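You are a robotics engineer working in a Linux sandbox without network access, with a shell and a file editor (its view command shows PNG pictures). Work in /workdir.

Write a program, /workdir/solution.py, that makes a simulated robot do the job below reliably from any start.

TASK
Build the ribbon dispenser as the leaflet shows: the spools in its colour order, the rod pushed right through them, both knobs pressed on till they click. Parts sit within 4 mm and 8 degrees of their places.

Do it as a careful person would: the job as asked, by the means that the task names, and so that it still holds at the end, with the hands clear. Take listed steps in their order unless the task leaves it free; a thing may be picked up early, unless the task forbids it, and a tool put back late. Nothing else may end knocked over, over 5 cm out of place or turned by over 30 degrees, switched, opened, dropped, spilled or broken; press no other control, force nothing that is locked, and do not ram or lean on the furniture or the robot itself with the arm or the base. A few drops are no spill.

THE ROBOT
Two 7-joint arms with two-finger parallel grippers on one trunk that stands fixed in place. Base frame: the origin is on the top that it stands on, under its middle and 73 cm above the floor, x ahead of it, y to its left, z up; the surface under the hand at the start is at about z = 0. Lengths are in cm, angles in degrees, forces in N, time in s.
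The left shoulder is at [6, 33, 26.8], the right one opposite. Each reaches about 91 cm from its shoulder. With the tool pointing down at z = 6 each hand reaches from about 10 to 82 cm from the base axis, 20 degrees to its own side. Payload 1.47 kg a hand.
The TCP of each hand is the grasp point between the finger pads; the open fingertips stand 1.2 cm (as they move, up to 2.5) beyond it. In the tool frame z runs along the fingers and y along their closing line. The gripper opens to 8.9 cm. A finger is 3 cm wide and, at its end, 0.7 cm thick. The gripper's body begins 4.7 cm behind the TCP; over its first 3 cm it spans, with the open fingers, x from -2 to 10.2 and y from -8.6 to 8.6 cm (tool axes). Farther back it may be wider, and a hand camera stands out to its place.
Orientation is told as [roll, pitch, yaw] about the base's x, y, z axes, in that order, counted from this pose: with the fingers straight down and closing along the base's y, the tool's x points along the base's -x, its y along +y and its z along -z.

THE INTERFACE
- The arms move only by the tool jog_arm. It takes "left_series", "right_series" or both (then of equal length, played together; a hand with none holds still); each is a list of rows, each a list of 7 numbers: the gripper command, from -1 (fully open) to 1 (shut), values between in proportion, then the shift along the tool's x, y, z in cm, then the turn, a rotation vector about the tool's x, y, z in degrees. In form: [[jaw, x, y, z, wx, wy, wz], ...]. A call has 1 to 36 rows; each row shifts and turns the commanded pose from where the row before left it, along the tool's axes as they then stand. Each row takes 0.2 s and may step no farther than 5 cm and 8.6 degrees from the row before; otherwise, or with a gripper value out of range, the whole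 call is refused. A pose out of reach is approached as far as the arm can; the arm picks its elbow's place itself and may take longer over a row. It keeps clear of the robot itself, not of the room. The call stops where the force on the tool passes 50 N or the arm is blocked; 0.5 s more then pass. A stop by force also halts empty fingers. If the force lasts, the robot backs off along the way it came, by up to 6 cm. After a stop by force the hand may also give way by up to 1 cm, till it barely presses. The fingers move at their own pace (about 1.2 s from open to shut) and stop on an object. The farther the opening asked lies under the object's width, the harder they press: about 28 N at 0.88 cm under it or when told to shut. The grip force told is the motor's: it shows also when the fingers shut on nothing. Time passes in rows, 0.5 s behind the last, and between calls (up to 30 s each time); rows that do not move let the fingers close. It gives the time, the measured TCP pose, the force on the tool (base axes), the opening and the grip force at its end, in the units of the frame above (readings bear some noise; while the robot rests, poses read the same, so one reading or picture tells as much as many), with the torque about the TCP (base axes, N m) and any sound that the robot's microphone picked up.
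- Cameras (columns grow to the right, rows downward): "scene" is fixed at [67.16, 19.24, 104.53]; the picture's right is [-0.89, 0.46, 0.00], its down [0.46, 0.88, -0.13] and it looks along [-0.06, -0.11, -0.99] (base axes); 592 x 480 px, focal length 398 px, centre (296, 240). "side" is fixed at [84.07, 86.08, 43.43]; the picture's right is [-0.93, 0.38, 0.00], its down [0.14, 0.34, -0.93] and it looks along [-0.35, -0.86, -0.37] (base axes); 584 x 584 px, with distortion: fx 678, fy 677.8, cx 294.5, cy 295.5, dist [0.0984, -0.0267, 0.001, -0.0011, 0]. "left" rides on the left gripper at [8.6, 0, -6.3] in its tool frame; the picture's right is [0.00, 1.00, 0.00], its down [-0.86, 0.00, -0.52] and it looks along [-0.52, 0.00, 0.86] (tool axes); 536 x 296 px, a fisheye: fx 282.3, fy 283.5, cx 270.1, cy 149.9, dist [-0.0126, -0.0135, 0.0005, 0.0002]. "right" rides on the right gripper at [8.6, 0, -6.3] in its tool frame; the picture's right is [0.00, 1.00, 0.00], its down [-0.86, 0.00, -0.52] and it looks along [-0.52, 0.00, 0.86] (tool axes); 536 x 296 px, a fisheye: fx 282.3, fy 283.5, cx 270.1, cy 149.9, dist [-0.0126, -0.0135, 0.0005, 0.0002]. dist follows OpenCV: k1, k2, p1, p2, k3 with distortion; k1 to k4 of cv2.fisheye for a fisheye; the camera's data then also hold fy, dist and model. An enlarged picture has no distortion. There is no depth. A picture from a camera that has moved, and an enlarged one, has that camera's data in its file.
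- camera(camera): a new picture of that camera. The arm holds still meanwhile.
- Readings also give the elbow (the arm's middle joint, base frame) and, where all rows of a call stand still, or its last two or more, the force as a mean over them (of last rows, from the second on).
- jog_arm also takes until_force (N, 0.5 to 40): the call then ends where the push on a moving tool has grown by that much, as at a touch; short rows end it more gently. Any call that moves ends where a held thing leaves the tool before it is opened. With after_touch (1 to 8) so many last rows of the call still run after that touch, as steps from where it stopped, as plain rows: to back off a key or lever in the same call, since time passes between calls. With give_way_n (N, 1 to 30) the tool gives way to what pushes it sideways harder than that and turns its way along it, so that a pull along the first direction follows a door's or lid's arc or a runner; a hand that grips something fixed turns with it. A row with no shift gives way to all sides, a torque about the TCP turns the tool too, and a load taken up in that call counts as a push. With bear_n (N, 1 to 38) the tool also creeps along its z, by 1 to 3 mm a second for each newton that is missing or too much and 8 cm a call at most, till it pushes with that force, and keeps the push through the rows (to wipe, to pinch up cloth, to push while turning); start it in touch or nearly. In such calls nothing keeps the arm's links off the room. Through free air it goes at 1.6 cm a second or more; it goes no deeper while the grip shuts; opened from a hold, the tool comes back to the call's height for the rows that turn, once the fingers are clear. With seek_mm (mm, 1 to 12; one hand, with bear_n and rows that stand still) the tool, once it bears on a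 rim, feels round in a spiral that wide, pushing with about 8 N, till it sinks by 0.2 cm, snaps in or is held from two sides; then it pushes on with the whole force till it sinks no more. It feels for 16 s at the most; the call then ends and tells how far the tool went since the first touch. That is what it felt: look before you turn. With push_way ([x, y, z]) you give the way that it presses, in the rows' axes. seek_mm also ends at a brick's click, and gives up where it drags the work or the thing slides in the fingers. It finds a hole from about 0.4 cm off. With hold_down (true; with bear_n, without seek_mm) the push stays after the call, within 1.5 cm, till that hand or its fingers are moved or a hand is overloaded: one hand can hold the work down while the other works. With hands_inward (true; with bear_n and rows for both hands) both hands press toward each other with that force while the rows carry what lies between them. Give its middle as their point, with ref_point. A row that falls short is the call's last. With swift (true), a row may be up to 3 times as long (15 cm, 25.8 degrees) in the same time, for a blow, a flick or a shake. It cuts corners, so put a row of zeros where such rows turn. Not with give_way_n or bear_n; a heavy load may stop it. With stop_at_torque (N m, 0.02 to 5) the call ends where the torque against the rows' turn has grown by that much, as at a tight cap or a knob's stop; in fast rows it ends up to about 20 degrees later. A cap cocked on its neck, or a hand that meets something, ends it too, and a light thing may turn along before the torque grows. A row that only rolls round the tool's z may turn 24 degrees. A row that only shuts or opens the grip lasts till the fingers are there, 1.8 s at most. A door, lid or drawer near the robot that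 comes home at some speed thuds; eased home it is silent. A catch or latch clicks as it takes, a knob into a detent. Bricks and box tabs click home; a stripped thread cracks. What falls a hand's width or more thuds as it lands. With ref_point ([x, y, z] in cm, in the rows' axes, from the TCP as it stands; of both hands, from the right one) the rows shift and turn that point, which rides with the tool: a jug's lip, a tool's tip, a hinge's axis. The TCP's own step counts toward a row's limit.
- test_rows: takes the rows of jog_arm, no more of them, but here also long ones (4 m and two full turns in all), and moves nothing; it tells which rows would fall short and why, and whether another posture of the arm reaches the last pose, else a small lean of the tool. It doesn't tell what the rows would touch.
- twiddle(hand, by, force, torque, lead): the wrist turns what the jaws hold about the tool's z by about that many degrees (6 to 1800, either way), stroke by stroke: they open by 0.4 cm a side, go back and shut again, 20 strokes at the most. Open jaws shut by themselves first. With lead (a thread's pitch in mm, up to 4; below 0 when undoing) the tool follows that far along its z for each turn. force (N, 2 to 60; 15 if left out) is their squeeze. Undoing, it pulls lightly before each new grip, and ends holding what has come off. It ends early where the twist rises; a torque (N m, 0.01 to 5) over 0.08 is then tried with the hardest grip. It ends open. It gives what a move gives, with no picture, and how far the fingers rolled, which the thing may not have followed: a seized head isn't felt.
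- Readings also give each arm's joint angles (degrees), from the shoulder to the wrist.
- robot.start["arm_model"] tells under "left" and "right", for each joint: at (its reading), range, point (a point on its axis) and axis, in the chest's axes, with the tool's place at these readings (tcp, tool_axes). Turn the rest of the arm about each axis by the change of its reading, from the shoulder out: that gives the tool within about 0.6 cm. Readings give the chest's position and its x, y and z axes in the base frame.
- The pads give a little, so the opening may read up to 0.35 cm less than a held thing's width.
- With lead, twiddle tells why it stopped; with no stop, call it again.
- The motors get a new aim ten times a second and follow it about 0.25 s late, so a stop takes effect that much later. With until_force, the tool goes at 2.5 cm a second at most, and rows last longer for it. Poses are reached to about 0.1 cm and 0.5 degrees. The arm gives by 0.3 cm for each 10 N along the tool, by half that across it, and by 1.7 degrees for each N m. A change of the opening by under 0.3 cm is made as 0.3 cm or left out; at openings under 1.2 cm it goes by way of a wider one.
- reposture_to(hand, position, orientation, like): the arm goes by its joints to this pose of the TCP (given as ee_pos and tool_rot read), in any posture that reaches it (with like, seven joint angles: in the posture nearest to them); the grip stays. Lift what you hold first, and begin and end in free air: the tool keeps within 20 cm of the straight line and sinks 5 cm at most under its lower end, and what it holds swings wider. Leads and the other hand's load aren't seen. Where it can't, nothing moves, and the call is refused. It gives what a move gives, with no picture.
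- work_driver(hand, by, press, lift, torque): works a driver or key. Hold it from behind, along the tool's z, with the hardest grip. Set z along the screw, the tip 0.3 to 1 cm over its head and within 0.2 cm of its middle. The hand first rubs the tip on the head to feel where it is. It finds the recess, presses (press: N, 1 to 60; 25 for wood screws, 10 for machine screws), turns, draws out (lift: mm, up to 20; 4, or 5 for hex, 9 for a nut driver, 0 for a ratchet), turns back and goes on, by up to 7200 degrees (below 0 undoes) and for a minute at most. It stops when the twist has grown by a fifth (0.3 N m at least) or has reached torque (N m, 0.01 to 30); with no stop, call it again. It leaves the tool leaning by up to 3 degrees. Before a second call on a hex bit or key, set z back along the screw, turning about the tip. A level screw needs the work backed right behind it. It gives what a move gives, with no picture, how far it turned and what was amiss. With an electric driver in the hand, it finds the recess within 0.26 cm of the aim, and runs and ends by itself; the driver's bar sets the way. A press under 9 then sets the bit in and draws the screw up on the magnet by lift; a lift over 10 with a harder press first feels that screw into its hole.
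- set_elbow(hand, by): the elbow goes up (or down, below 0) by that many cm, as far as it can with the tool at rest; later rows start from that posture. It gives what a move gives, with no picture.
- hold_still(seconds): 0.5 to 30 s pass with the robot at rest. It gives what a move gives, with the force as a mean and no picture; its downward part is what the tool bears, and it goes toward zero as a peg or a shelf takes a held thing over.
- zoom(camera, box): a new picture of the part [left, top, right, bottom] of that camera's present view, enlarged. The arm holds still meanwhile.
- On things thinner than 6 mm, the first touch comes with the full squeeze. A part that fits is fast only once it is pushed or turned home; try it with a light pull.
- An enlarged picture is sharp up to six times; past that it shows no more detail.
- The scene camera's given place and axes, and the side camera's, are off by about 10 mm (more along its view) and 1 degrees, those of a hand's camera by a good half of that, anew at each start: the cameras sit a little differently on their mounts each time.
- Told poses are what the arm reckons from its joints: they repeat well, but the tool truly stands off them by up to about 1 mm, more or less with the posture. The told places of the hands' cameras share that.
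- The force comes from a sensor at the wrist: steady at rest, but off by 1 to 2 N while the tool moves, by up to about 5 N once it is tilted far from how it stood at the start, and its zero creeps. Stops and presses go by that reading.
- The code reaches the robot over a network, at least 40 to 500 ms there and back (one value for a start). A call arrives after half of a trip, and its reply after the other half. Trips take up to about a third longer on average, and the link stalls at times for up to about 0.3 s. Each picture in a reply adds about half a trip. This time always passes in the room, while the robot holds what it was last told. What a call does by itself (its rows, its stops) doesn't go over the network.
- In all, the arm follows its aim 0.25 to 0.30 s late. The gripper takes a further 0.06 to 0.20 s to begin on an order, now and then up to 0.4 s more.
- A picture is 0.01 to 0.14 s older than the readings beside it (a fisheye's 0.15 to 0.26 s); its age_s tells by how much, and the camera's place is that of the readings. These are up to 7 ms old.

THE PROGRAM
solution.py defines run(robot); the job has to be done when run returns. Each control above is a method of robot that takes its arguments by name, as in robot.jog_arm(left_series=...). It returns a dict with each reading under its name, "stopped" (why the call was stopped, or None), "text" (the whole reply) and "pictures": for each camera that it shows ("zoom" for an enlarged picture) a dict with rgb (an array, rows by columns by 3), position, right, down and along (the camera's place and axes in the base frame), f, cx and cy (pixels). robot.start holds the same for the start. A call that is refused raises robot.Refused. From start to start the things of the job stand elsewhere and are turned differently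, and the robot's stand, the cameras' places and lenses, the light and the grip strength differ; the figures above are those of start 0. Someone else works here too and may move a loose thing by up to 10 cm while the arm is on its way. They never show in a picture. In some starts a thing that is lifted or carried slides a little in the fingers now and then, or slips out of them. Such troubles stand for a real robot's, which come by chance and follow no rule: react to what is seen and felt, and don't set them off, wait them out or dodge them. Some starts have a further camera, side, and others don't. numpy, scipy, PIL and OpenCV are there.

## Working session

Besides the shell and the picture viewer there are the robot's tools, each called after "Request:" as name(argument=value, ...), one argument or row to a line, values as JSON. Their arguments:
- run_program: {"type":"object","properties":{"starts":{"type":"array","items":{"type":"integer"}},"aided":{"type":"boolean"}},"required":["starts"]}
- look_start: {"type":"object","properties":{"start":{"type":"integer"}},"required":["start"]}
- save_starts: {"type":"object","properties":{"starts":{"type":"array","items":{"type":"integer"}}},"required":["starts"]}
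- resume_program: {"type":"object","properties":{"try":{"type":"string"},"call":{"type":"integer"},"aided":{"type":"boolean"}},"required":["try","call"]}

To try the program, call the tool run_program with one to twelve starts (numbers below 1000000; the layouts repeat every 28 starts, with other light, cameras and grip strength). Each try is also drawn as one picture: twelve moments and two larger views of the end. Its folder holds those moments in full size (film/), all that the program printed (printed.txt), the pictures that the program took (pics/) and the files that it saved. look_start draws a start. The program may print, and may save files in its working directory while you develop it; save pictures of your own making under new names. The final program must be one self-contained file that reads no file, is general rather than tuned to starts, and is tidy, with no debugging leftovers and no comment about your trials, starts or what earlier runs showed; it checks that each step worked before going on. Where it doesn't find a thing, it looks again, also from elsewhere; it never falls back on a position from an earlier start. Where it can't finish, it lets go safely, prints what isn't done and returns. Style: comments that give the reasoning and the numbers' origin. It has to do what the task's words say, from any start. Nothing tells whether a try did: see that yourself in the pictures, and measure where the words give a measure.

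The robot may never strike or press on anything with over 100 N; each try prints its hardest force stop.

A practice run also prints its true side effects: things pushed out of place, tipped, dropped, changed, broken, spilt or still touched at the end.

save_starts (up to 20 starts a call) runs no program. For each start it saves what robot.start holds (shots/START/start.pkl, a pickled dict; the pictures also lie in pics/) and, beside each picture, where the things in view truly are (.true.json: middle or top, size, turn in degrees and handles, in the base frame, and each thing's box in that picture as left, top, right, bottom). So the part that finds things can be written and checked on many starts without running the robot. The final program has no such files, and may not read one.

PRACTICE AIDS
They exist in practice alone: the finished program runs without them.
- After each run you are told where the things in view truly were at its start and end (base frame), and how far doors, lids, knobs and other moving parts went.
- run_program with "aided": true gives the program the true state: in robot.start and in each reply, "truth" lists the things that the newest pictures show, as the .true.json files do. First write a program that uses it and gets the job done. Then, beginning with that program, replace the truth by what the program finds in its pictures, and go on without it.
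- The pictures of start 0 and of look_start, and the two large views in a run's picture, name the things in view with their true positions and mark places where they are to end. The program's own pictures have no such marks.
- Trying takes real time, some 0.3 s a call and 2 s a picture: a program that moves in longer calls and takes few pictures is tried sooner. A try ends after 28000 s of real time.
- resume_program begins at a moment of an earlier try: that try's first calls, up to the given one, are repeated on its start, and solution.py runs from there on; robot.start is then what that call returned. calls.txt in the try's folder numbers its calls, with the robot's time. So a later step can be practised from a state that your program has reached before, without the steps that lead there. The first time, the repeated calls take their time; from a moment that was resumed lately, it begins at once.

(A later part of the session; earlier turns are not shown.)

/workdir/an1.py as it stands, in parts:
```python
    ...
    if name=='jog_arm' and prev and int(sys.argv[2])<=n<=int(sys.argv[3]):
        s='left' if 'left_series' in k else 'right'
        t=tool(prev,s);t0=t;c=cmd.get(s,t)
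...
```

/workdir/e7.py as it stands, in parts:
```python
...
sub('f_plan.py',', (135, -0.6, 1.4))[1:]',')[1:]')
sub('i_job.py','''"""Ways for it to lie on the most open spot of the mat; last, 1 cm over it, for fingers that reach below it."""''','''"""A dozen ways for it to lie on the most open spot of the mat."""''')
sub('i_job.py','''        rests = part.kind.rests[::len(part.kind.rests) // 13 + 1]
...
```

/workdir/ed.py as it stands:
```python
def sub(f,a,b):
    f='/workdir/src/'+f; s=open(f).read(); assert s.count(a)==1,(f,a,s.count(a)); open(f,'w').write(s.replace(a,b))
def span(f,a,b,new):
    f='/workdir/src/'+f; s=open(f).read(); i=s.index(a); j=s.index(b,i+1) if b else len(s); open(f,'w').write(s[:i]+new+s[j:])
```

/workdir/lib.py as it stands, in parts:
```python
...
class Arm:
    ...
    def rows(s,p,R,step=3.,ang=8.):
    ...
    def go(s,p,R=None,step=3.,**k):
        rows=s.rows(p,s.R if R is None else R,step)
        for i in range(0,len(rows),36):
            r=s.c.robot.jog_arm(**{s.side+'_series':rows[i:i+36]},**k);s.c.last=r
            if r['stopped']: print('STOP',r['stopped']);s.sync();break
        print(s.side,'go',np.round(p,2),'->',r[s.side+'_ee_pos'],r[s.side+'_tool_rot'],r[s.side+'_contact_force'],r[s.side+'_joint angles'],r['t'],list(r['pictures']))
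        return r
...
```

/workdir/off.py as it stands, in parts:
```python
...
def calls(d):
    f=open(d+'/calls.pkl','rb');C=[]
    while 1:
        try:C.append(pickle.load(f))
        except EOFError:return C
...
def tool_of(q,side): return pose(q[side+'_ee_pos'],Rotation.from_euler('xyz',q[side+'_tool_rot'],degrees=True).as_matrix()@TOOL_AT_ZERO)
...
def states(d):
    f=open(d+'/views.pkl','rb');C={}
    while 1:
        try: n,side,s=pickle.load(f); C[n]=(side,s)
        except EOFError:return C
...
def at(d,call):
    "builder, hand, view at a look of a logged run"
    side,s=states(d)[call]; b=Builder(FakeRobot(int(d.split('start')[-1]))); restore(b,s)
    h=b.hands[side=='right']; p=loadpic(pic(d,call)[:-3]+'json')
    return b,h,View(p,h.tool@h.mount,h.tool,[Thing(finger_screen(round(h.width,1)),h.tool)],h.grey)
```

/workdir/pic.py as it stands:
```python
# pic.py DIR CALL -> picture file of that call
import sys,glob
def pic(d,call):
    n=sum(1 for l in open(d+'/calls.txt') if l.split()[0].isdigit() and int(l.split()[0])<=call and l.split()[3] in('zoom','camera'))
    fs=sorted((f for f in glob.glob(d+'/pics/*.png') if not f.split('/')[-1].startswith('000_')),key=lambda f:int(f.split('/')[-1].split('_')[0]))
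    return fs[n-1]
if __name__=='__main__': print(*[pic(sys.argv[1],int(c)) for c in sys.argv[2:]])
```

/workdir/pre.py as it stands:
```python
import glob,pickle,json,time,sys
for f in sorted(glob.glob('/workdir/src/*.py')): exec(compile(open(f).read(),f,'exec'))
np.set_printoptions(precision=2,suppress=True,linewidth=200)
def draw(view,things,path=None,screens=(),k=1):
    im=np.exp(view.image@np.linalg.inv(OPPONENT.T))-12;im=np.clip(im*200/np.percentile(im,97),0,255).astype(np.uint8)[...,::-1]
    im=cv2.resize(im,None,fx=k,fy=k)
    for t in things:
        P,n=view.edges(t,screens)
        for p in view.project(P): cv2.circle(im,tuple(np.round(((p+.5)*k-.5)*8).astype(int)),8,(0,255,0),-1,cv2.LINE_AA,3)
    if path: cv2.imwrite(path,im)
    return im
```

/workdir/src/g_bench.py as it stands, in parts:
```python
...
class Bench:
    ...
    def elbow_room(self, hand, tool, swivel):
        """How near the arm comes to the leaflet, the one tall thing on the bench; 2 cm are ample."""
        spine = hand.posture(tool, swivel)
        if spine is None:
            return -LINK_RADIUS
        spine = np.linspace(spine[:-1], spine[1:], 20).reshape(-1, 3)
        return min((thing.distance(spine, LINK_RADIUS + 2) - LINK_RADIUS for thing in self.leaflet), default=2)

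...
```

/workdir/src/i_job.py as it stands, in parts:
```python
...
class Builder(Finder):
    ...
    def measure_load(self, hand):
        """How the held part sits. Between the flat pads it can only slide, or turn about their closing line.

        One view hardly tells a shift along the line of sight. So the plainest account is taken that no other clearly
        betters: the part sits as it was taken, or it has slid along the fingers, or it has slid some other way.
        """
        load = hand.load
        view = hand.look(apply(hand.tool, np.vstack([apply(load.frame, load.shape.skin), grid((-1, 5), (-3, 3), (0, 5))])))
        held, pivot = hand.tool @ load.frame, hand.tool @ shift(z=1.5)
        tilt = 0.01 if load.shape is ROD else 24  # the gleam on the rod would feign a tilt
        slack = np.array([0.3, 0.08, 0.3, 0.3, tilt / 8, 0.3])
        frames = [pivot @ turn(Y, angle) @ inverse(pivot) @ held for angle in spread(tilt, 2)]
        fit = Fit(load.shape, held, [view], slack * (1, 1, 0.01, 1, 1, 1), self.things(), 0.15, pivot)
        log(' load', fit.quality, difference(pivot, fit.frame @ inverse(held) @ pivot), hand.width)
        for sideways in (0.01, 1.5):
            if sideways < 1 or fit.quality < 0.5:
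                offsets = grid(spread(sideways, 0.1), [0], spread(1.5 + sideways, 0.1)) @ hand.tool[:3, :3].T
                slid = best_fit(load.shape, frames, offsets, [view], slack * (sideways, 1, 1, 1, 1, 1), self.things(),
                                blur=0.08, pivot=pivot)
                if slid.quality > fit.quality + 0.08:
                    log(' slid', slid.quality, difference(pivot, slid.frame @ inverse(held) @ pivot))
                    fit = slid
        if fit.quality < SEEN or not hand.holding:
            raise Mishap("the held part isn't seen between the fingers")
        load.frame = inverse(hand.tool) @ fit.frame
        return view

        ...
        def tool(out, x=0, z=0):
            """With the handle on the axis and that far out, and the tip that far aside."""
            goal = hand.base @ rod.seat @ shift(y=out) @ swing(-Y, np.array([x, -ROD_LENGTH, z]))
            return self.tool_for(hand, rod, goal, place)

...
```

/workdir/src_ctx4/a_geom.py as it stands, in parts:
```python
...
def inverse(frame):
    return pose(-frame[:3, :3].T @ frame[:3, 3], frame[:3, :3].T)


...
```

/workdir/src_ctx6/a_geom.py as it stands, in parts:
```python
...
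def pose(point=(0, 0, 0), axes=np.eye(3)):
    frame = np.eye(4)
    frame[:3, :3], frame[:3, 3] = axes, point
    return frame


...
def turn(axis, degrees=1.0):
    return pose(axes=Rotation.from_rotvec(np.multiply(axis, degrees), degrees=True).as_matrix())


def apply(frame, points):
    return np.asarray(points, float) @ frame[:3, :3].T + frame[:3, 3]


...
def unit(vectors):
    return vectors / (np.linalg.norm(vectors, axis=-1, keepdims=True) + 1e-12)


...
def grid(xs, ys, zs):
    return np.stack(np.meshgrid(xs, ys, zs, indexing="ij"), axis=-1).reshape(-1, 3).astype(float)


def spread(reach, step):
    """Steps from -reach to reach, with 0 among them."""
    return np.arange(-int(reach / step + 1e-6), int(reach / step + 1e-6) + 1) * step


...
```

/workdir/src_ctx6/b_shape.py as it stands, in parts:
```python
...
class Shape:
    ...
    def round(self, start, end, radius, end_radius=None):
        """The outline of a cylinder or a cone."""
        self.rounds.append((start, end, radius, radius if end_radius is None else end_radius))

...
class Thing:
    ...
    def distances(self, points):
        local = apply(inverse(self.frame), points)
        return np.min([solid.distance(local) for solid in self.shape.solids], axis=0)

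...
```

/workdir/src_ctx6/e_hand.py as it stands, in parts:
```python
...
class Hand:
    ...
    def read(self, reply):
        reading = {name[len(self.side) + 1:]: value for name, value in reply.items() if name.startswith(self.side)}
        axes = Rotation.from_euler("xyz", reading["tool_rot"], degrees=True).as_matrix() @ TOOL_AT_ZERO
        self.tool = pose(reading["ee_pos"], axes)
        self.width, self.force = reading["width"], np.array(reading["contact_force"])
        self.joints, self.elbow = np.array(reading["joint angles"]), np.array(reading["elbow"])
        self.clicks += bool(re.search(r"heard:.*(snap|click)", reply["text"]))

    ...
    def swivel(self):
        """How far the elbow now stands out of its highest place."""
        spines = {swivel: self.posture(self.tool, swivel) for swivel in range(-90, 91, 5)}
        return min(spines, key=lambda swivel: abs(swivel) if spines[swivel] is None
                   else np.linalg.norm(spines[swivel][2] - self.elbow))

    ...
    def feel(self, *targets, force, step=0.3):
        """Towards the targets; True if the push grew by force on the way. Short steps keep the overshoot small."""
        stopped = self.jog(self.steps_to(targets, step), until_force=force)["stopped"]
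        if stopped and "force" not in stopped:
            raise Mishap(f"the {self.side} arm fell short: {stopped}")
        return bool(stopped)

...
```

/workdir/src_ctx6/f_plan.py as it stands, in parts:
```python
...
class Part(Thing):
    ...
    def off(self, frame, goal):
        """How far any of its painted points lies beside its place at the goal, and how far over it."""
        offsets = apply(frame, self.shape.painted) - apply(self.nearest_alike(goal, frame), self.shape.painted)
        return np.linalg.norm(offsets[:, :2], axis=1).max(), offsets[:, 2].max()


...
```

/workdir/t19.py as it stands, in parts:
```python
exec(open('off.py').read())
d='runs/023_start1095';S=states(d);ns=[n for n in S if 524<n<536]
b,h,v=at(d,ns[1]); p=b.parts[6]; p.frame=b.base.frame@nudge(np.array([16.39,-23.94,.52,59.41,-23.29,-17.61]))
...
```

View /workdir/v/a.png

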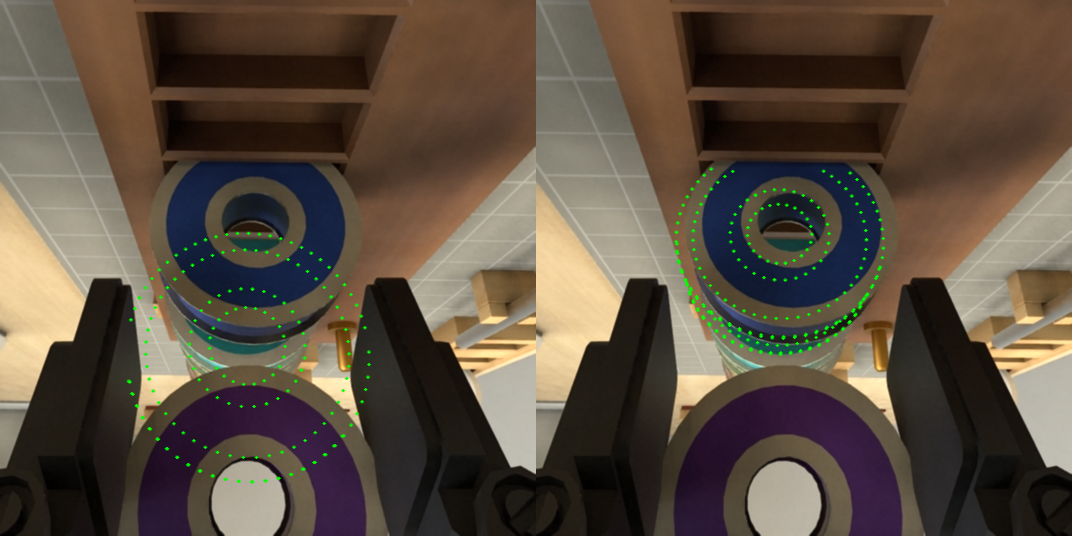

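```bash
cd /workdir && python3 - <<'E'
exec(open('ed.py').read())
sub('i_job.py','''                offsets = grid(spread(sideways, 0.1), [0], spread(1.5 + sideways, 0.1)) @ hand.tool[:3, :3].T
''','''                along = spread(1.5 + sideways, 0.1) - sideways  # a knock may drive it far in; farther out it would fall
                offsets = grid(spread(sideways, 0.1), [0], along) @ hand.tool[:3, :3].T
''')
exec(open('off.py').read())
b,h,v=at('runs/023_start1095',514); h.look=lambda p=None:v
t0=time.time()
try: b.measure_load(h)
except Mishap as e: print(e)
print(time.time()-t0)
# forces at the ends of plain moves
for d in sorted(glob.glob('runs/023_*')+glob.glob('runs/021_*')):
    F=[]
    for n,name,k,r in calls(d):
        if name=='jog_arm' and 'until_force' not in k:
            side='left' if 'left_series' in k else 'right'; rows=np.array(k[side+'_series'])
            if len(rows)>2 and np.abs(rows[:,1:4]).sum()>0.5: F.append((round(float(np.linalg.norm(r[side+'_contact_force'])),1),n))
    print(d,sorted(F)[-4:])
E
```

```text
 load -0.02463122846391476 [ 0.03 -0.01 -0.    0.    0.42 -0.  ] 4.88
 slid 0.11142638197953951 [-0.   -0.03  1.31  0.01 13.85  0.  ]
 slid 0.8836428440371733 [-1.65  0.02 -2.36  0.01 -0.21 -0.01]
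0.4903388023376465
runs/021_start1023 [(1.6, 706), (1.7, 713), (1.8, 417), (2.0, 86)]
runs/021_start1030 [(1.7, 607), (1.8, 579), (1.8, 588), (1.9, 539)]
runs/021_start1035 [(6.1, 478), (7.0, 445), (8.0, 440), (8.8, 435)]
runs/021_start1046 [(8.9, 673), (9.0, 678), (9.3, 824), (9.5, 780)]
runs/021_start1062 [(5.5, 462), (6.6, 472), (6.8, 475), (6.9, 479)]
runs/021_start1067 [(14.4, 532), (14.6, 633), (14.8, 917), (15.1, 918)]
runs/023_start1008 [(1.2, 419), (1.2, 522), (1.3, 524), (1.4, 416)]
runs/023_start1019 [(2.3, 548), (2.5, 545), (2.7, 519), (3.0, 520)]
runs/023_start1020 [(1.6, 224), (1.6, 468), (1.7, 372), (1.7, 382)]
runs/023_start1021 [(1.1, 43), (1.1, 212), (1.1, 437), (1.1, 438)]
runs/023_start1022 [(0.9, 113), (0.9, 249), (1.1, 151), (1.3, 125)]
runs/023_start1024 [(0.9, 541), (0.9, 542), (1.0, 499), (1.1, 423)]
runs/023_start1026 [(1.8, 506), (1.8, 507), (1.9, 554), (2.3, 396)]
runs/023_start1027 [(1.0, 251), (1.0, 256), (1.0, 472), (1.0, 501)]
runs/023_start1074 [(1.3, 269), (1.3, 279), (1.4, 415), (1.4, 418)]
runs/023_start1095 [(1.2, 527), (1.3, 450), (1.3, 480), (28.0, 509)]
```

```bash
cd /workdir && grep -H "leant" runs/02[0-3]*/log.txt runs/01[89]*/log.txt | cut -c1-150; cat t19.py
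```

```text
runs/020_start6/log.txt:   #518 jog_arm the right forearm leant on something, up to 90 N / stopped in row 5 (right hand): the arm was blocked (forearm
runs/020_start6/log.txt:   #648 jog_arm the right upper arm leant on something, up to 41 N / stopped in row 6 (right hand): the arm was blocked (upper
runs/020_start6/log.txt:   #782 jog_arm the right forearm leant on something, up to 97 N / stopped in row 7 (right hand): the arm was blocked; the com
runs/021_start1035/log.txt:   #548 jog_arm the right upper arm leant on something, up to 6 N
runs/021_start1035/log.txt:   #549 jog_arm the right upper arm leant on something, up to 6 N
runs/021_start1035/log.txt:   #550 jog_arm the right upper arm leant on something, up to 5 N
runs/021_start1035/log.txt:   #551 jog_arm the right upper arm leant on something, up to 6 N
runs/021_start1035/log.txt:   #552 hold_still the right upper arm leant on something, up to 6 N
runs/021_start1035/log.txt:   #554 jog_arm the left upper arm leant on something, up to 10 N
runs/021_start1035/log.txt:   #555 jog_arm the left upper arm leant on something, up to 8 N
runs/021_start1035/log.txt:   #556 jog_arm the right upper arm leant on something, up to 9 N
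runs/021_start1035/log.txt:   #557 jog_arm the left upper arm leant on something, up to 14 N
runs/021_start1035/log.txt:   #698 jog_arm the left upper arm leant on something, up to 8 N
runs/021_start1035/log.txt:   #699 jog_arm the left upper arm leant on something, up to 5 N
runs/021_start1035/log.txt:   #700 reposture_to the left upper arm leant on something, up to 7 N
runs/021_start1035/log.txt:   #705 reposture_to the left upper arm leant on something, up to 4 N
runs/021_start1067/log.txt:   #260 jog_arm the right upper arm leant on something, up to 9 N
runs/021_start1067/log.txt:   #261 jog_arm the right upper arm leant on something, up to 8 N
runs/021_start1067/log.txt:   #262 jog_arm the right upper arm leant on something, up to 9 N
runs/023_start1024/log.txt:   #107 reposture_to the right upper arm leant on something, up to 6 N
runs/023_start1095/log.txt:   #480 jog_arm the right upper arm leant on something, up to 17 N
runs/023_start1095/log.txt:   #481 reposture_to the right upper arm leant on something, up to 16 N
runs/023_start1095/log.txt:   #500 jog_arm the right upper arm leant on something, up to 14 N
runs/023_start1095/log.txt:   #501 jog_arm the right upper arm leant on something, up to 13 N
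runs/023_start1095/log.txt:   #502 jog_arm the right upper arm leant on something, up to 11 N
exec(open('off.py').read())
d='runs/023_start1095';S=states(d);ns=[n for n in S if 524<n<536]
b,h,v=at(d,ns[1]); p=b.parts[6]; p.frame=b.base.frame@nudge(np.array([16.39,-23.94,.52,59.41,-23.29,-17.61]))
ims=[cv2.resize(draw(v,[p]),(450,450))]
for g in SPOOLS.grasps:
    T=[f@g.tool for f in p.alike(p.frame)]; T=[t for t in T if t[2,2]<-.5]; R=[t for t in T if h.reaches(t)]
    print(round(angle_between(g.tool[:3,2],-Z)),len(T),len(R),round(max([b.room(t,5,p) for t in R],default=-9),2),round(max([b.room(t,5,p) for t in T],default=-9),2),end=' | ')
for n in [n for n in S if 490<n<520][:2]:
    b2,h2,v=at(d,n); ims.append(cv2.resize(draw(v,[Thing(SPOOL,h2.tool@h2.load.frame)] if h2.load else []),(450,450)))
cv2.imwrite('v/a.jpg',np.hstack(ims)); print()
for n,name,k,r in calls(d):
    if 477<n<483 or 494<n<506:
        t=tool_of(r,'right'); h.tool=t; h.elbow=np.array(r['right_elbow']); sw=h.swivel()
        print(n,name[:4],r['right_ee_pos'],np.round(r['right_joint angles']),r['right_elbow'],r['right_width'],'sw',sw,'room %.1f'%b.elbow_room(h,t,sw),'LEAN' if 'leant' in r['text'] else '')
print(b.leaflet[0].frame)
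```

```bash
cd /workdir && cat > t21.py <<'E'
# true spine distances to the leaflet model at leaning calls, and the closest non-leaning ones
exec(open('off.py').read())
def spine_of(h,j):
    fr=[h.chest]
    for p,a,an in zip(h.model['point'],h.model['axis'],j-h.model['at']): fr.append(fr[-1]@pose(p)@turn(unit(a),an)@pose(-p))
    el=apply(fr[3],h.model['point'][3]); ax=fr[2][:3,:3]@unit(h.model['axis'][2]); cr=h.shoulder+((el-h.shoulder)@ax)*ax
    return np.array([h.shoulder,cr,el,apply(fr[5],h.model['point'][5])])
for d in sys.argv[1:]:
    S=states(d); ns=sorted(S); b,_,_=at(d,ns[14]); rows=[]
    for n,name,k,r in calls(d):
        for h in b.hands:
            j=np.array(r[h.side+'_joint angles']); sp=spine_of(h,j); P=np.linspace(sp[:-1],sp[1:],40).transpose(1,0,2).reshape(-1,3)
            D=np.min([t.distances(P) for t in b.leaflet],axis=0); lean=f'{h.side} upper arm leant' in r['text']
            if lean or D.min()<7.5:
                h.tool=tool_of(r,h.side); h.elbow=np.array(r[h.side+'_elbow']); sw=h.swivel()
                rows.append((lean,D.min(),f"{n} {name[:4]} {h.side} d={D.min():.2f} at s={D.argmin()/40:.2f} board={apply(inverse(b.leaflet[0].frame),P[D.argmin()]).round(1)} sw={sw} room={b.elbow_room(h,h.tool,sw):.1f} j={j.round()[:4]} el={h.elbow.round()} {'LEAN' if lean else ''}"))
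    print(d)
    for x in [x for x in rows if x[0]]+sorted([x for x in rows if not x[0]])[:4]: print('  ',x[2])
E
python3 t21.py runs/023_start1095 runs/021_start1067 runs/023_start1024 runs/021_start1035 runs/023_start1074 runs/021_start1046 runs/021_start1062
```

```text
runs/023_start1095
   480 jog_ right d=7.48 at s=0.30 board=[-1.2 23.8 21.8] sw=-35 room=2.0 j=[-34.  58.  42.  64.] el=[ 30. -45.  39.] LEAN
   481 repo right d=7.79 at s=0.30 board=[ 0.3 24.6 21.8] sw=-15 room=2.0 j=[-23.  53.  21.  64.] el=[ 31. -41.  41.] LEAN
   500 jog_ right d=5.97 at s=0.35 board=[ 3.7 24.8 17.5] sw=5 room=0.7 j=[ 6. 71. -7. 44.] el=[ 35. -30.  32.] LEAN
   501 jog_ right d=6.01 at s=0.35 board=[ 3.7 24.8 17.6] sw=5 room=0.7 j=[ 6. 70. -7. 45.] el=[ 35. -30.  32.] LEAN
   502 jog_ right d=6.29 at s=0.33 board=[ 3.2 25.4 18. ] sw=5 room=1.0 j=[ 6. 68. -6. 45.] el=[ 35. -30.  33.] LEAN
   499 jog_ right d=6.23 at s=0.33 board=[ 3.2 25.4 17.9] sw=5 room=1.0 j=[ 6. 69. -7. 47.] el=[ 35. -30.  32.] 
   503 repo right d=6.54 at s=0.33 board=[ 3.4 25.7 17.8] sw=10 room=1.2 j=[  9.  69. -13.  45.] el=[ 35. -30.  33.] 
   504 jog_ right d=6.90 at s=0.33 board=[ 3.5 25.9 18.2] sw=10 room=1.6 j=[  9.  66. -13.  46.] el=[ 35. -30.  34.] 
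   141 jog_ right d=6.93 at s=0.33 board=[ 3.6 26.  17.9] sw=5 room=1.5 j=[ 11.  67. -10.  50.] el=[ 35. -28.  33.] 
runs/021_start1067
   260 jog_ right d=6.08 at s=0.33 board=[ 3.1 25.2 18. ] sw=0 room=0.8 j=[ 5. 69. -4. 50.] el=[ 35. -31.  32.] LEAN
   261 jog_ right d=6.07 at s=0.33 board=[ 3.1 25.2 18. ] sw=0 room=0.8 j=[ 5. 69. -4. 50.] el=[ 35. -31.  32.] LEAN
   262 jog_ right d=6.48 at s=0.33 board=[ 3.2 25.3 18.5] sw=0 room=1.2 j=[ 5. 66. -3. 51.] el=[ 35. -31.  34.] LEAN
   259 jog_ right d=6.29 at s=0.33 board=[ 3.2 25.2 18.2] sw=0 room=1.0 j=[ 5. 68. -4. 51.] el=[ 35. -31.  33.] 
   367 jog_ right d=6.77 at s=0.33 board=[ 2.3 24.4 20.2] sw=0 room=1.5 j=[-7. 60.  0. 54.] el=[ 34. -36.  37.] 
   366 jog_ right d=6.79 at s=0.33 board=[ 2.3 24.5 20.2] sw=0 room=1.5 j=[-7. 60.  0. 54.] el=[ 34. -36.  37.] 
   263 jog_ right d=6.80 at s=0.33 board=[ 3.3 25.4 18.9] sw=0 room=1.5 j=[ 5. 64. -3. 52.] el=[ 34. -31.  35.] 
runs/023_start1024
   107 repo right d=10.73 at s=0.00 board=[ -5.7 -29.5  18.7] sw=0 room=2.0 j=[-20.  -4.  -2.  97.] el=[  9. -34.  56.] LEAN
   424 jog_ right d=7.05 at s=0.28 board=[  1.1 -25.2  20.4] sw=-15 room=1.8 j=[38. 53. 19. 53.] el=[ 26. -15.  40.] 
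   425 hold right d=7.07 at s=0.28 board=[  1.1 -25.2  20.4] sw=-15 room=1.8 j=[38. 53. 19. 53.] el=[ 26. -15.  40.] 
runs/021_start1035
   548 jog_ right d=13.55 at s=0.00 board=[ -3.7 -33.9  17.6] sw=0 room=2.0 j=[ -4.  -4. -17.  96.] el=[  9. -35.  56.] LEAN
   549 jog_ right d=13.55 at s=0.00 board=[ -3.7 -33.9  17.6] sw=0 room=2.0 j=[ -4.  -4. -17.  96.] el=[  9. -35.  56.] LEAN
   550 jog_ right d=13.55 at s=0.00 board=[ -3.7 -33.9  17.6] sw=0 room=2.0 j=[ -4.  -4. -17.  96.] el=[  9. -35.  56.] LEAN
   551 jog_ right d=13.55 at s=0.00 board=[ -3.7 -33.9  17.6] sw=0 room=2.0 j=[ -4.  -4. -17.  96.] el=[  9. -35.  56.] LEAN
   552 hold right d=13.55 at s=0.00 board=[ -3.7 -33.9  17.6] sw=0 room=2.0 j=[ -4.  -4. -17.  96.] el=[  9. -35.  56.] LEAN
   554 jog_ left d=13.66 at s=0.00 board=[-7.2 32.  19.4] sw=0 room=2.0 j=[ -1.   1.   2. 154.] el=[12. 33. 56.] LEAN
   555 jog_ left d=13.66 at s=0.00 board=[-7.2 32.  19.4] sw=0 room=2.0 j=[ -1.   1.   2. 154.] el=[12. 33. 56.] LEAN
   556 jog_ right d=13.55 at s=0.00 board=[ -3.7 -33.9  17.6] sw=0 room=2.0 j=[ -4.  -4. -17.  96.] el=[  9. -35.  56.] LEAN
   557 jog_ left d=13.66 at s=0.00 board=[-7.2 32.  19.4] sw=-5 room=2.0 j=[ 13. -17.  17. 133.] el=[ 2. 32. 56.] LEAN
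   698 jog_ left d=13.66 at s=0.00 board=[-7.2 32.  19.4] sw=-5 room=2.0 j=[ -9. -14.  17. 122.] el=[ 4. 31. 57.] LEAN
   699 jog_ left d=13.66 at s=0.00 board=[-7.2 32.  19.4] sw=-5 room=2.0 j=[ -5.  -7.  28. 123.] el=[ 7. 31. 57.] LEAN
   700 repo left d=13.66 at s=0.00 board=[-7.2 32.  19.4] sw=0 room=2.0 j=[ 23.  -6.   0. 123.] el=[ 8. 32. 56.] LEAN
   705 repo left d=13.66 at s=0.00 board=[-7.2 32.  19.4] sw=0 room=2.0 j=[-21.  -4.  -0.  97.] el=[ 9. 34. 56.] LEAN
runs/023_start1074
   237 jog_ right d=6.00 at s=0.53 board=[ 0.7 18.6 20.8] sw=-5 room=0.9 j=[ 3. 70. -0. 48.] el=[ 35. -31.  32.] 
   143 jog_ right d=6.03 at s=0.50 board=[ 1.  21.3 20.8] sw=15 room=0.8 j=[ 14.  68. -17.  49.] el=[ 35. -27.  33.] 
   142 jog_ right d=6.03 at s=0.50 board=[ 1.  21.3 20.8] sw=15 room=0.8 j=[ 14.  68. -17.  49.] el=[ 35. -28.  33.] 
   238 jog_ right d=6.06 at s=0.53 board=[ 0.7 18.6 20.9] sw=-5 room=0.9 j=[ 3. 70. -0. 49.] el=[ 35. -31.  32.] 
runs/021_start1046
   374 jog_ right d=6.76 at s=0.50 board=[ 0.5 19.  21.6] sw=-5 room=1.6 j=[ 4. 69. -1. 49.] el=[ 35. -31.  32.] 
   375 jog_ right d=6.76 at s=0.50 board=[ 0.5 19.  21.6] sw=-5 room=1.6 j=[ 4. 69. -1. 49.] el=[ 35. -31.  32.] 
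   132 jog_ right d=6.89 at s=0.47 board=[ 0.7 21.5 21.7] sw=15 room=1.6 j=[ 14.  68. -17.  50.] el=[ 34. -27.  33.] 
   133 jog_ right d=6.89 at s=0.47 board=[ 0.7 21.5 21.7] sw=15 room=1.6 j=[ 14.  68. -17.  50.] el=[ 34. -27.  33.] 
runs/021_start1062
```

```bash
cd /workdir; ls runs/021_start1035 runs/021_start1035/film runs/023_start1024/pics | head -40; ls shots/27/pics shots/16/pics; python3 - <<'E'
exec(open('/workdir/off.py').read())
for d,rg in (('runs/023_start1024',range(102,110)),('runs/021_start1035',list(range(545,560))+list(range(695,707)))):
  for n,name,k,r in calls(d):
    if n in rg: print(n,name[:5],[s for s in k if 'series' in s] or k.get('hand'),'L',np.round(r['left_ee_pos']),np.round(r['left_elbow']),'R',np.round(r['right_ee_pos']),np.round(r['right_elbow']),np.round(r['right_joint angles'][:4]),re.findall('the .* leant.*',r['text']))
E
```

```text
runs/021_start1035:
calls.pkl
calls.txt
film
film.png
log.txt
pics
printed.txt
solution.py
tip425_0.jpg
tip425_1.jpg
views.pkl

runs/021_start1035/film:
00_0s.png
01_31s.png
02_79s.png
03_147s.png
04_234s.png
05_323s.png
06_503s.png
07_699s.png
08_847s.png
09_977s.png
10_1225s.png
11_1426s.png

runs/023_start1024/pics:
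000_left.json
000_left.png
000_right.json
000_right.png
000_scene.json
000_scene.png
000_side.json
000_side.png
001_left.json
001_left.png
002_right.json
002_right.png
shots/16/pics:
000_left.json
000_left.png
000_left.true.json
000_right.json
000_right.png
000_right.true.json
000_scene.json
000_scene.png
000_scene.true.json
000_side.json
000_side.png
000_side.true.json

shots/27/pics:
000_left.json
000_left.png
000_left.true.json
000_right.json
000_right.png
000_right.true.json
000_scene.json
000_scene.png
000_scene.true.json
000_side.json
000_side.png
000_side.true.json
102 jog_a ['right_series'] L [48. 50. 38.] [ 9. 34. 56.] R [ 41. -12.  11.] [ 10. -31.  56.] [ 38.  -2.  -7. 139.] []
103 hold_ None L [48. 50. 38.] [ 9. 34. 56.] R [ 41. -12.  11.] [ 10. -31.  56.] [ 38.  -1.  -7. 139.] []
105 jog_a ['right_series'] L [48. 50. 38.] [ 9. 34. 56.] R [ 45. -32.  26.] [  3. -36.  56.] [ 20. -18. -17. 130.] []
106 jog_a ['right_series'] L [48. 50. 38.] [ 9. 34. 56.] R [ 48. -50.  38.] [  8. -35.  56.] [  7.  -5. -27.  97.] []
107 repos right L [48. 50. 38.] [ 9. 34. 56.] R [ 48. -50.  38.] [  9. -34.  56.] [-20.  -4.  -2.  97.] ['the right upper arm leant on something, up to 6 N']
108 jog_a ['left_series'] L [54. 35. 21.] [12. 34. 56.] R [ 48. -50.  38.] [  9. -34.  56.] [-20.  -4.  -2.  97.] []
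109 jog_a ['left_series'] L [57. 25. 10.] [20. 32. 53.] R [ 48. -50.  38.] [  9. -34.  56.] [-20.  -4.  -2.  97.] []
545 jog_a ['left_series'] L [41. 20.  4.] [13. 31. 56.] R [ 48. -50.  38.] [  9. -35.  56.] [ -4.  -4. -17.  96.] []
546 jog_a ['left_series'] L [41. 20.  4.] [13. 31. 56.] R [ 48. -50.  38.] [  9. -35.  56.] [ -4.  -4. -17.  96.] []
547 jog_a ['left_series'] L [41. 20.  7.] [10. 31. 56.] R [ 48. -50.  38.] [  9. -35.  56.] [ -4.  -4. -17.  96.] []
548 jog_a ['left_series'] L [41. 25.  7.] [10. 32. 56.] R [ 48. -50.  38.] [  9. -35.  56.] [ -4.  -4. -17.  96.] ['the right upper arm leant on something, up to 6 N']
549 jog_a ['left_series'] L [41. 30.  6.] [ 9. 33. 56.] R [ 48. -50.  38.] [  9. -35.  56.] [ -4.  -4. -17.  96.] ['the right upper arm leant on something, up to 6 N']
550 jog_a ['left_series'] L [41. 33.  6.] [ 9. 33. 56.] R [ 48. -50.  38.] [  9. -35.  56.] [ -4.  -4. -17.  96.] ['the right upper arm leant on something, up to 5 N']
551 jog_a ['left_series'] L [41. 32.  6.] [ 9. 33. 56.] R [ 48. -50.  38.] [  9. -35.  56.] [ -4.  -4. -17.  96.] ['the right upper arm leant on something, up to 6 N']
552 hold_ None L [41. 32.  6.] [ 9. 33. 56.] R [ 48. -50.  38.] [  9. -35.  56.] [ -4.  -4. -17.  96.] ['the right upper arm leant on something, up to 6 N']
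554 jog_a ['left_series'] L [41. 32.  4.] [12. 33. 56.] R [ 48. -50.  38.] [  9. -35.  56.] [ -4.  -4. -17.  96.] ['the left upper arm leant on something, up to 10 N']
555 jog_a ['left_series'] L [41. 32.  4.] [12. 33. 56.] R [ 48. -50.  38.] [  9. -35.  56.] [ -4.  -4. -17.  96.] ['the left upper arm leant on something, up to 8 N']
556 jog_a ['left_series'] L [41. 32.  9.] [ 7. 33. 57.] R [ 48. -50.  38.] [  9. -35.  56.] [ -4.  -4. -17.  96.] ['the right upper arm leant on something, up to 9 N']
557 jog_a ['left_series'] L [39. 13. 23.] [ 2. 32. 56.] R [ 48. -50.  38.] [  9. -35.  56.] [ -4.  -4. -17.  96.] ['the left upper arm leant on something, up to 14 N']
558 jog_a ['left_series'] L [38.  8. 27.] [ 3. 32. 56.] R [ 48. -50.  38.] [  9. -35.  56.] [ -4.  -4. -17.  96.] []
559 repos left L [38.  8. 27.] [ 5. 34. 57.] R [ 48. -50.  38.] [  9. -35.  56.] [ -4.  -4. -17.  96.] []
696 jog_a ['right_series'] L [48. 50. 38.] [ 9. 34. 56.] R [ 47. -27.  33.] [  4. -33.  56.] [  9. -13.  -0. 114.] []
697 jog_a ['right_series'] L [48. 50. 38.] [ 9. 34. 56.] R [ 48. -50.  38.] [  9. -35.  56.] [ -7.  -4. -14.  96.] []
698 jog_a ['left_series'] L [52. 26. 30.] [ 4. 31. 57.] R [ 48. -50.  38.] [  9. -35.  56.] [ -7.  -4. -14.  97.] ['the left upper arm leant on something, up to 8 N']
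699 jog_a ['left_series'] L [54. 15. 27.] [ 7. 31. 57.] R [ 48. -50.  38.] [  9. -35.  56.] [ -7.  -4. -14.  97.] ['the left upper arm leant on something, up to 5 N']
700 repos left L [54. 15. 27.] [ 8. 32. 56.] R [ 48. -50.  38.] [  9. -35.  56.] [ -7.  -4. -14.  97.] ['the left upper arm leant on something, up to 7 N']
701 hold_ None L [54. 15. 27.] [ 8. 32. 57.] R [ 48. -50.  38.] [  9. -35.  56.] [ -7.  -4. -14.  97.] []
703 jog_a ['left_series'] L [50. 39. 35.] [ 5. 35. 56.] R [ 48. -50.  38.] [  9. -35.  56.] [ -7.  -4. -14.  97.] []
704 jog_a ['left_series'] L [48. 50. 38.] [ 8. 35. 56.] R [ 48. -50.  38.] [  9. -35.  56.] [ -7.  -4. -14.  97.] []
705 repos left L [48. 50. 38.] [ 9. 34. 56.] R [ 48. -50.  38.] [  9. -35.  56.] [ -7.  -4. -14.  97.] ['the left upper arm leant on something, up to 4 N']
706 jog_a ['right_series'] L [48. 50. 38.] [ 9. 34. 56.] R [ 53. -27.  30.] [ 10. -32.  56.] [  4.  -2.   4. 107.] []
```

```bash
cd /workdir && python3 - <<'E'
import cv2,numpy as np
fs=['shots/27/pics/000_side.png','runs/021_start1035/film/07_699s.png','shots/16/pics/000_side.png']
ims=[cv2.imread(f) for f in fs]; print([i.shape for i in ims])
cv2.imwrite('v/a.jpg',np.hstack([cv2.resize(i,(int(i.shape[1]*560/i.shape[0]),560)) for i in ims]))
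E
```

```text
[(584, 584, 3), (400, 640, 3), (584, 584, 3)]
```

View /workdir/v/a.jpg

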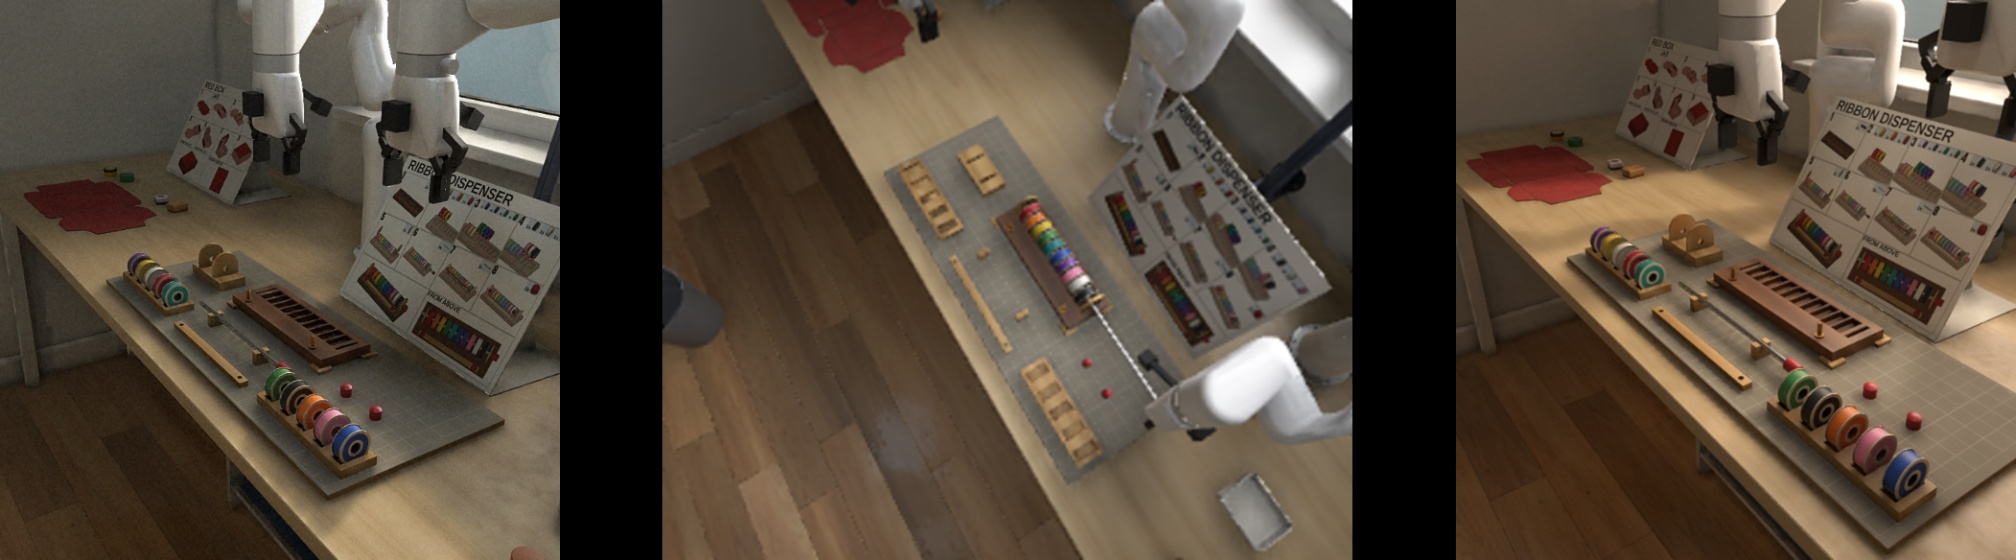

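```bash
cd /workdir; cat > t22.py <<'E'
# leaflet's nearest points in link-2 axes (along upper arm, sideways, normal)
exec(open('off.py').read())
for d in sys.argv[1:]:
    S=states(d); ns=sorted(S); b,_,_=at(d,ns[14]); rows=[]
    edge=apply(b.leaflet[0].frame,np.vstack([grid([-.25],np.arange(-21,21.1,.5),[14.85]),grid([-.25],(-21,21),np.arange(0,14.85,.5))]))
    for n,name,k,r in calls(d):
        for h in b.hands:
            j=np.array(r[h.side+'_joint angles']); F=pose(h.shoulder)@turn(Z,j[0])@turn(Y,j[1]); L=apply(inverse(F),edge)
            lean=f'{h.side} upper arm leant' in r['text']
            c=np.c_[L[:,0],L[:,1],L[:,2]-np.clip(L[:,2],0,29)]; dc=np.linalg.norm(c,axis=1)
            e=np.c_[L[:,0],L[:,1]-7,L[:,2]-np.clip(L[:,2],0,11)]; de=np.linalg.norm(e,axis=1)
            rows.append((lean,dc.min(),de.min(),f"{n} {h.side} axis {dc.min():.2f} {L[dc.argmin()].round(1)} bulge {de.min():.2f} {L[de.argmin()].round(1)} j={j.round()[:4]} {'LEAN' if lean else ''}"))
    print(d); non=[x for x in rows if not x[0]]
    for x in [x for x in rows if x[0]]+sorted(non,key=lambda x:x[1])[:2]+sorted(non,key=lambda x:x[2])[:2]: print('  ',x[3])
b,h,v=at('runs/023_start1095',498); C={n:r for n,_,_,r in calls('runs/023_start1095')}
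print([round(b.elbow_room(h,tool_of(C[500],'right'),s),2) for s in range(-60,61,15)])
for n in range(472,484):
    if n in C: print(n,np.round(C[n]['right_ee_pos']),np.round(C[n]['right_joint angles']),np.round(C[n]['right_elbow']))
E
python3 t22.py runs/023_start1095 runs/021_start1067 runs/023_start1024 runs/023_start1074 runs/023_start1008 runs/021_start1023 runs/021_start1030
```

```text
runs/023_start1095
   480 right axis 7.51 [6.5 3.8 9. ] bulge 7.21 [6.5 3.8 9. ] j=[-34.  58.  42.  64.] LEAN
   481 right axis 7.80 [7.6 1.6 8.8] bulge 9.37 [7.6 1.6 8.8] j=[-23.  53.  21.  64.] LEAN
   500 right axis 6.10 [ 4.4 -4.3 10. ] bulge 12.08 [ 4.4 -4.3 10. ] j=[ 6. 71. -7. 44.] LEAN
   501 right axis 6.14 [ 4.4 -4.3 10. ] bulge 12.10 [ 4.4 -4.3 10. ] j=[ 6. 70. -7. 45.] LEAN
   502 right axis 6.42 [ 4.8 -4.2  9.8] bulge 12.23 [ 4.8 -4.2  9.8] j=[ 6. 68. -6. 45.] LEAN
   499 right axis 6.36 [ 4.7 -4.3  9.9] bulge 12.23 [ 4.7 -4.3  9.9] j=[ 6. 69. -7. 47.] 
   503 right axis 6.68 [ 4.7 -4.8  9.6] bulge 12.67 [ 4.7 -4.8  9.6] j=[  9.  69. -13.  45.] 
   3 right axis 11.73 [ 5.2  9.7 -3.9] bulge 7.09 [ 5.2  9.7 -3.9] j=[-72. -30.  57. 122.] 
   4 right axis 11.73 [ 5.2  9.7 -3.9] bulge 7.09 [ 5.2  9.7 -3.9] j=[-72. -30.  57. 122.] 
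runs/021_start1067
   260 right axis 6.21 [ 4.8 -4.   9.9] bulge 11.98 [ 4.8 -4.   9.9] j=[ 5. 69. -4. 50.] LEAN
   261 right axis 6.20 [ 4.7 -4.   9.9] bulge 11.97 [ 4.7 -4.   9.9] j=[ 5. 69. -4. 50.] LEAN
   262 right axis 6.60 [ 5.3 -4.   9.6] bulge 12.17 [ 5.3 -4.   9.6] j=[ 5. 66. -3. 51.] LEAN
   259 right axis 6.42 [ 5.  -4.   9.8] bulge 12.11 [ 5.  -4.   9.8] j=[ 5. 68. -4. 51.] 
   367 right axis 6.85 [ 6.7 -1.6  9.5] bulge 10.89 [ 6.7 -1.6  9.5] j=[-7. 60.  0. 54.] 
   367 right axis 6.85 [ 6.7 -1.6  9.5] bulge 10.89 [ 6.7 -1.6  9.5] j=[-7. 60.  0. 54.] 
   366 right axis 6.87 [ 6.7 -1.6  9.4] bulge 10.90 [ 6.7 -1.6  9.4] j=[-7. 60.  0. 54.] 
runs/023_start1024
   107 right axis 10.85 [ 3.8 10.1 -0.8] bulge 4.99 [ 3.8 10.1 -0.8] j=[-20.  -4.  -2.  97.] LEAN
   424 right axis 7.10 [6.8 2.  8.2] bulge 8.33 [7.4 3.2 9. ] j=[38. 53. 19. 53.] 
   425 right axis 7.11 [6.8 2.  8.2] bulge 8.34 [7.4 3.2 9. ] j=[38. 53. 19. 53.] 
   108 right axis 10.85 [ 3.8 10.1 -0.8] bulge 5.01 [ 3.8 10.1 -0.8] j=[-20.  -4.  -2.  97.] 
   109 right axis 10.85 [ 3.8 10.1 -0.8] bulge 5.01 [ 3.8 10.1 -0.8] j=[-20.  -4.  -2.  97.] 
runs/023_start1074
   237 right axis 6.04 [ 6.   1.  15.7] bulge 7.60 [ 5.5  3.2 14.6] j=[ 3. 70. -0. 48.] 
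   143 right axis 6.06 [ 6.1  0.3 14.7] bulge 9.76 [ 6.1  0.3 14.7] j=[ 14.  68. -17.  49.] 
   240 right axis 6.86 [ 6.7  1.6 15.8] bulge 7.13 [ 5.9  4.5 14.1] j=[-1. 68. 11. 49.] 
   241 right axis 7.60 [ 7.3  2.  15.2] bulge 7.58 [ 6.6  4.5 13.7] j=[-2. 65. 12. 50.] 
runs/023_start1008
   71 right axis 10.02 [ 9.8 -2.  11.2] bulge 13.32 [ 9.8 -2.  11.2] j=[64. 52. -3. 55.] 
   70 right axis 10.04 [ 9.8 -2.  11.2] bulge 13.33 [ 9.8 -2.  11.2] j=[64. 52. -3. 55.] 
   526 right axis 15.07 [ 3.8 14.5 -1.2] bulge 8.51 [ 3.8 14.5 -1.2] j=[-19.  -4.  -3.  97.] 
   527 right axis 15.07 [ 3.8 14.5 -1.2] bulge 8.52 [ 3.8 14.5 -1.2] j=[-18.  -4.  -3.  97.] 
runs/021_start1023
   175 right axis 7.83 [7.2 3.2 7. ] bulge 7.92 [7.7 5.  7.6] j=[26. 48. 16. 78.] 
   174 right axis 7.88 [7.2 3.2 7. ] bulge 7.93 [7.7 5.1 7.6] j=[26. 48. 16. 78.] 
   340 right axis 10.54 [ 4.4  9.5 -0.9] bulge 5.16 [ 4.4  9.5 -0.9] j=[-21.  -4.   7. 143.] 
   341 right axis 10.54 [ 4.4  9.5 -0.9] bulge 5.16 [ 4.4  9.5 -0.9] j=[-21.  -4.   7. 143.] 
runs/021_start1030
   73 right axis 10.05 [ 9.8 -2.3 11.1] bulge 13.50 [ 9.8 -2.3 11.1] j=[67. 51. -7. 58.] 
   74 right axis 10.08 [ 9.8 -2.3 11. ] bulge 13.53 [ 9.8 -2.3 11. ] j=[67. 51. -7. 58.] 
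   154 right axis 14.95 [ 3.  14.6 -0.8] bulge 8.23 [ 3.  14.6 -0.8] j=[-21.  -4.  -2.  96.] 
   155 right axis 14.95 [ 3.  14.6 -0.9] bulge 8.23 [ 3.  14.6 -0.9] j=[-21.  -4.  -2.  96.] 
[np.float64(-2.86), np.float64(-1.98), np.float64(-1.12), np.float64(-0.3), np.float64(0.47), np.float64(1.06), np.float64(1.57), np.float64(1.98), 2.0]
475 [ 68. -39.  26.] [  7.  17. -10.  98. -16.  48.  32.] [ 19. -32.  53.]
476 [ 83. -32.  17.] [ 18.  50. -19.  68. -26.  40.  67.] [ 31. -27.  42.]
477 [ 83. -32.  17.] [ 18.  50. -19.  68. -25.  40.  67.] [ 31. -27.  42.]
479 [ 83. -35.  17.] [ -8.  46.   9.  73. -14.  31.  11.] [ 30. -36.  43.]
480 [ 84. -39.  17.] [-34.  58.  42.  64.  -4.  40. -53.] [ 30. -45.  39.]
481 [ 84. -39.  17.] [-23.  53.  21.  64.  21.  41. -66.] [ 31. -41.  41.]
482 [ 84. -39.  17.] [-12.  52.   1.  62.  41.  46. -74.] [ 32. -38.  41.]
483 [ 84. -39.  17.] [-12.  51.   2.  63.  41.  45. -74.] [ 32. -38.  41.]
```

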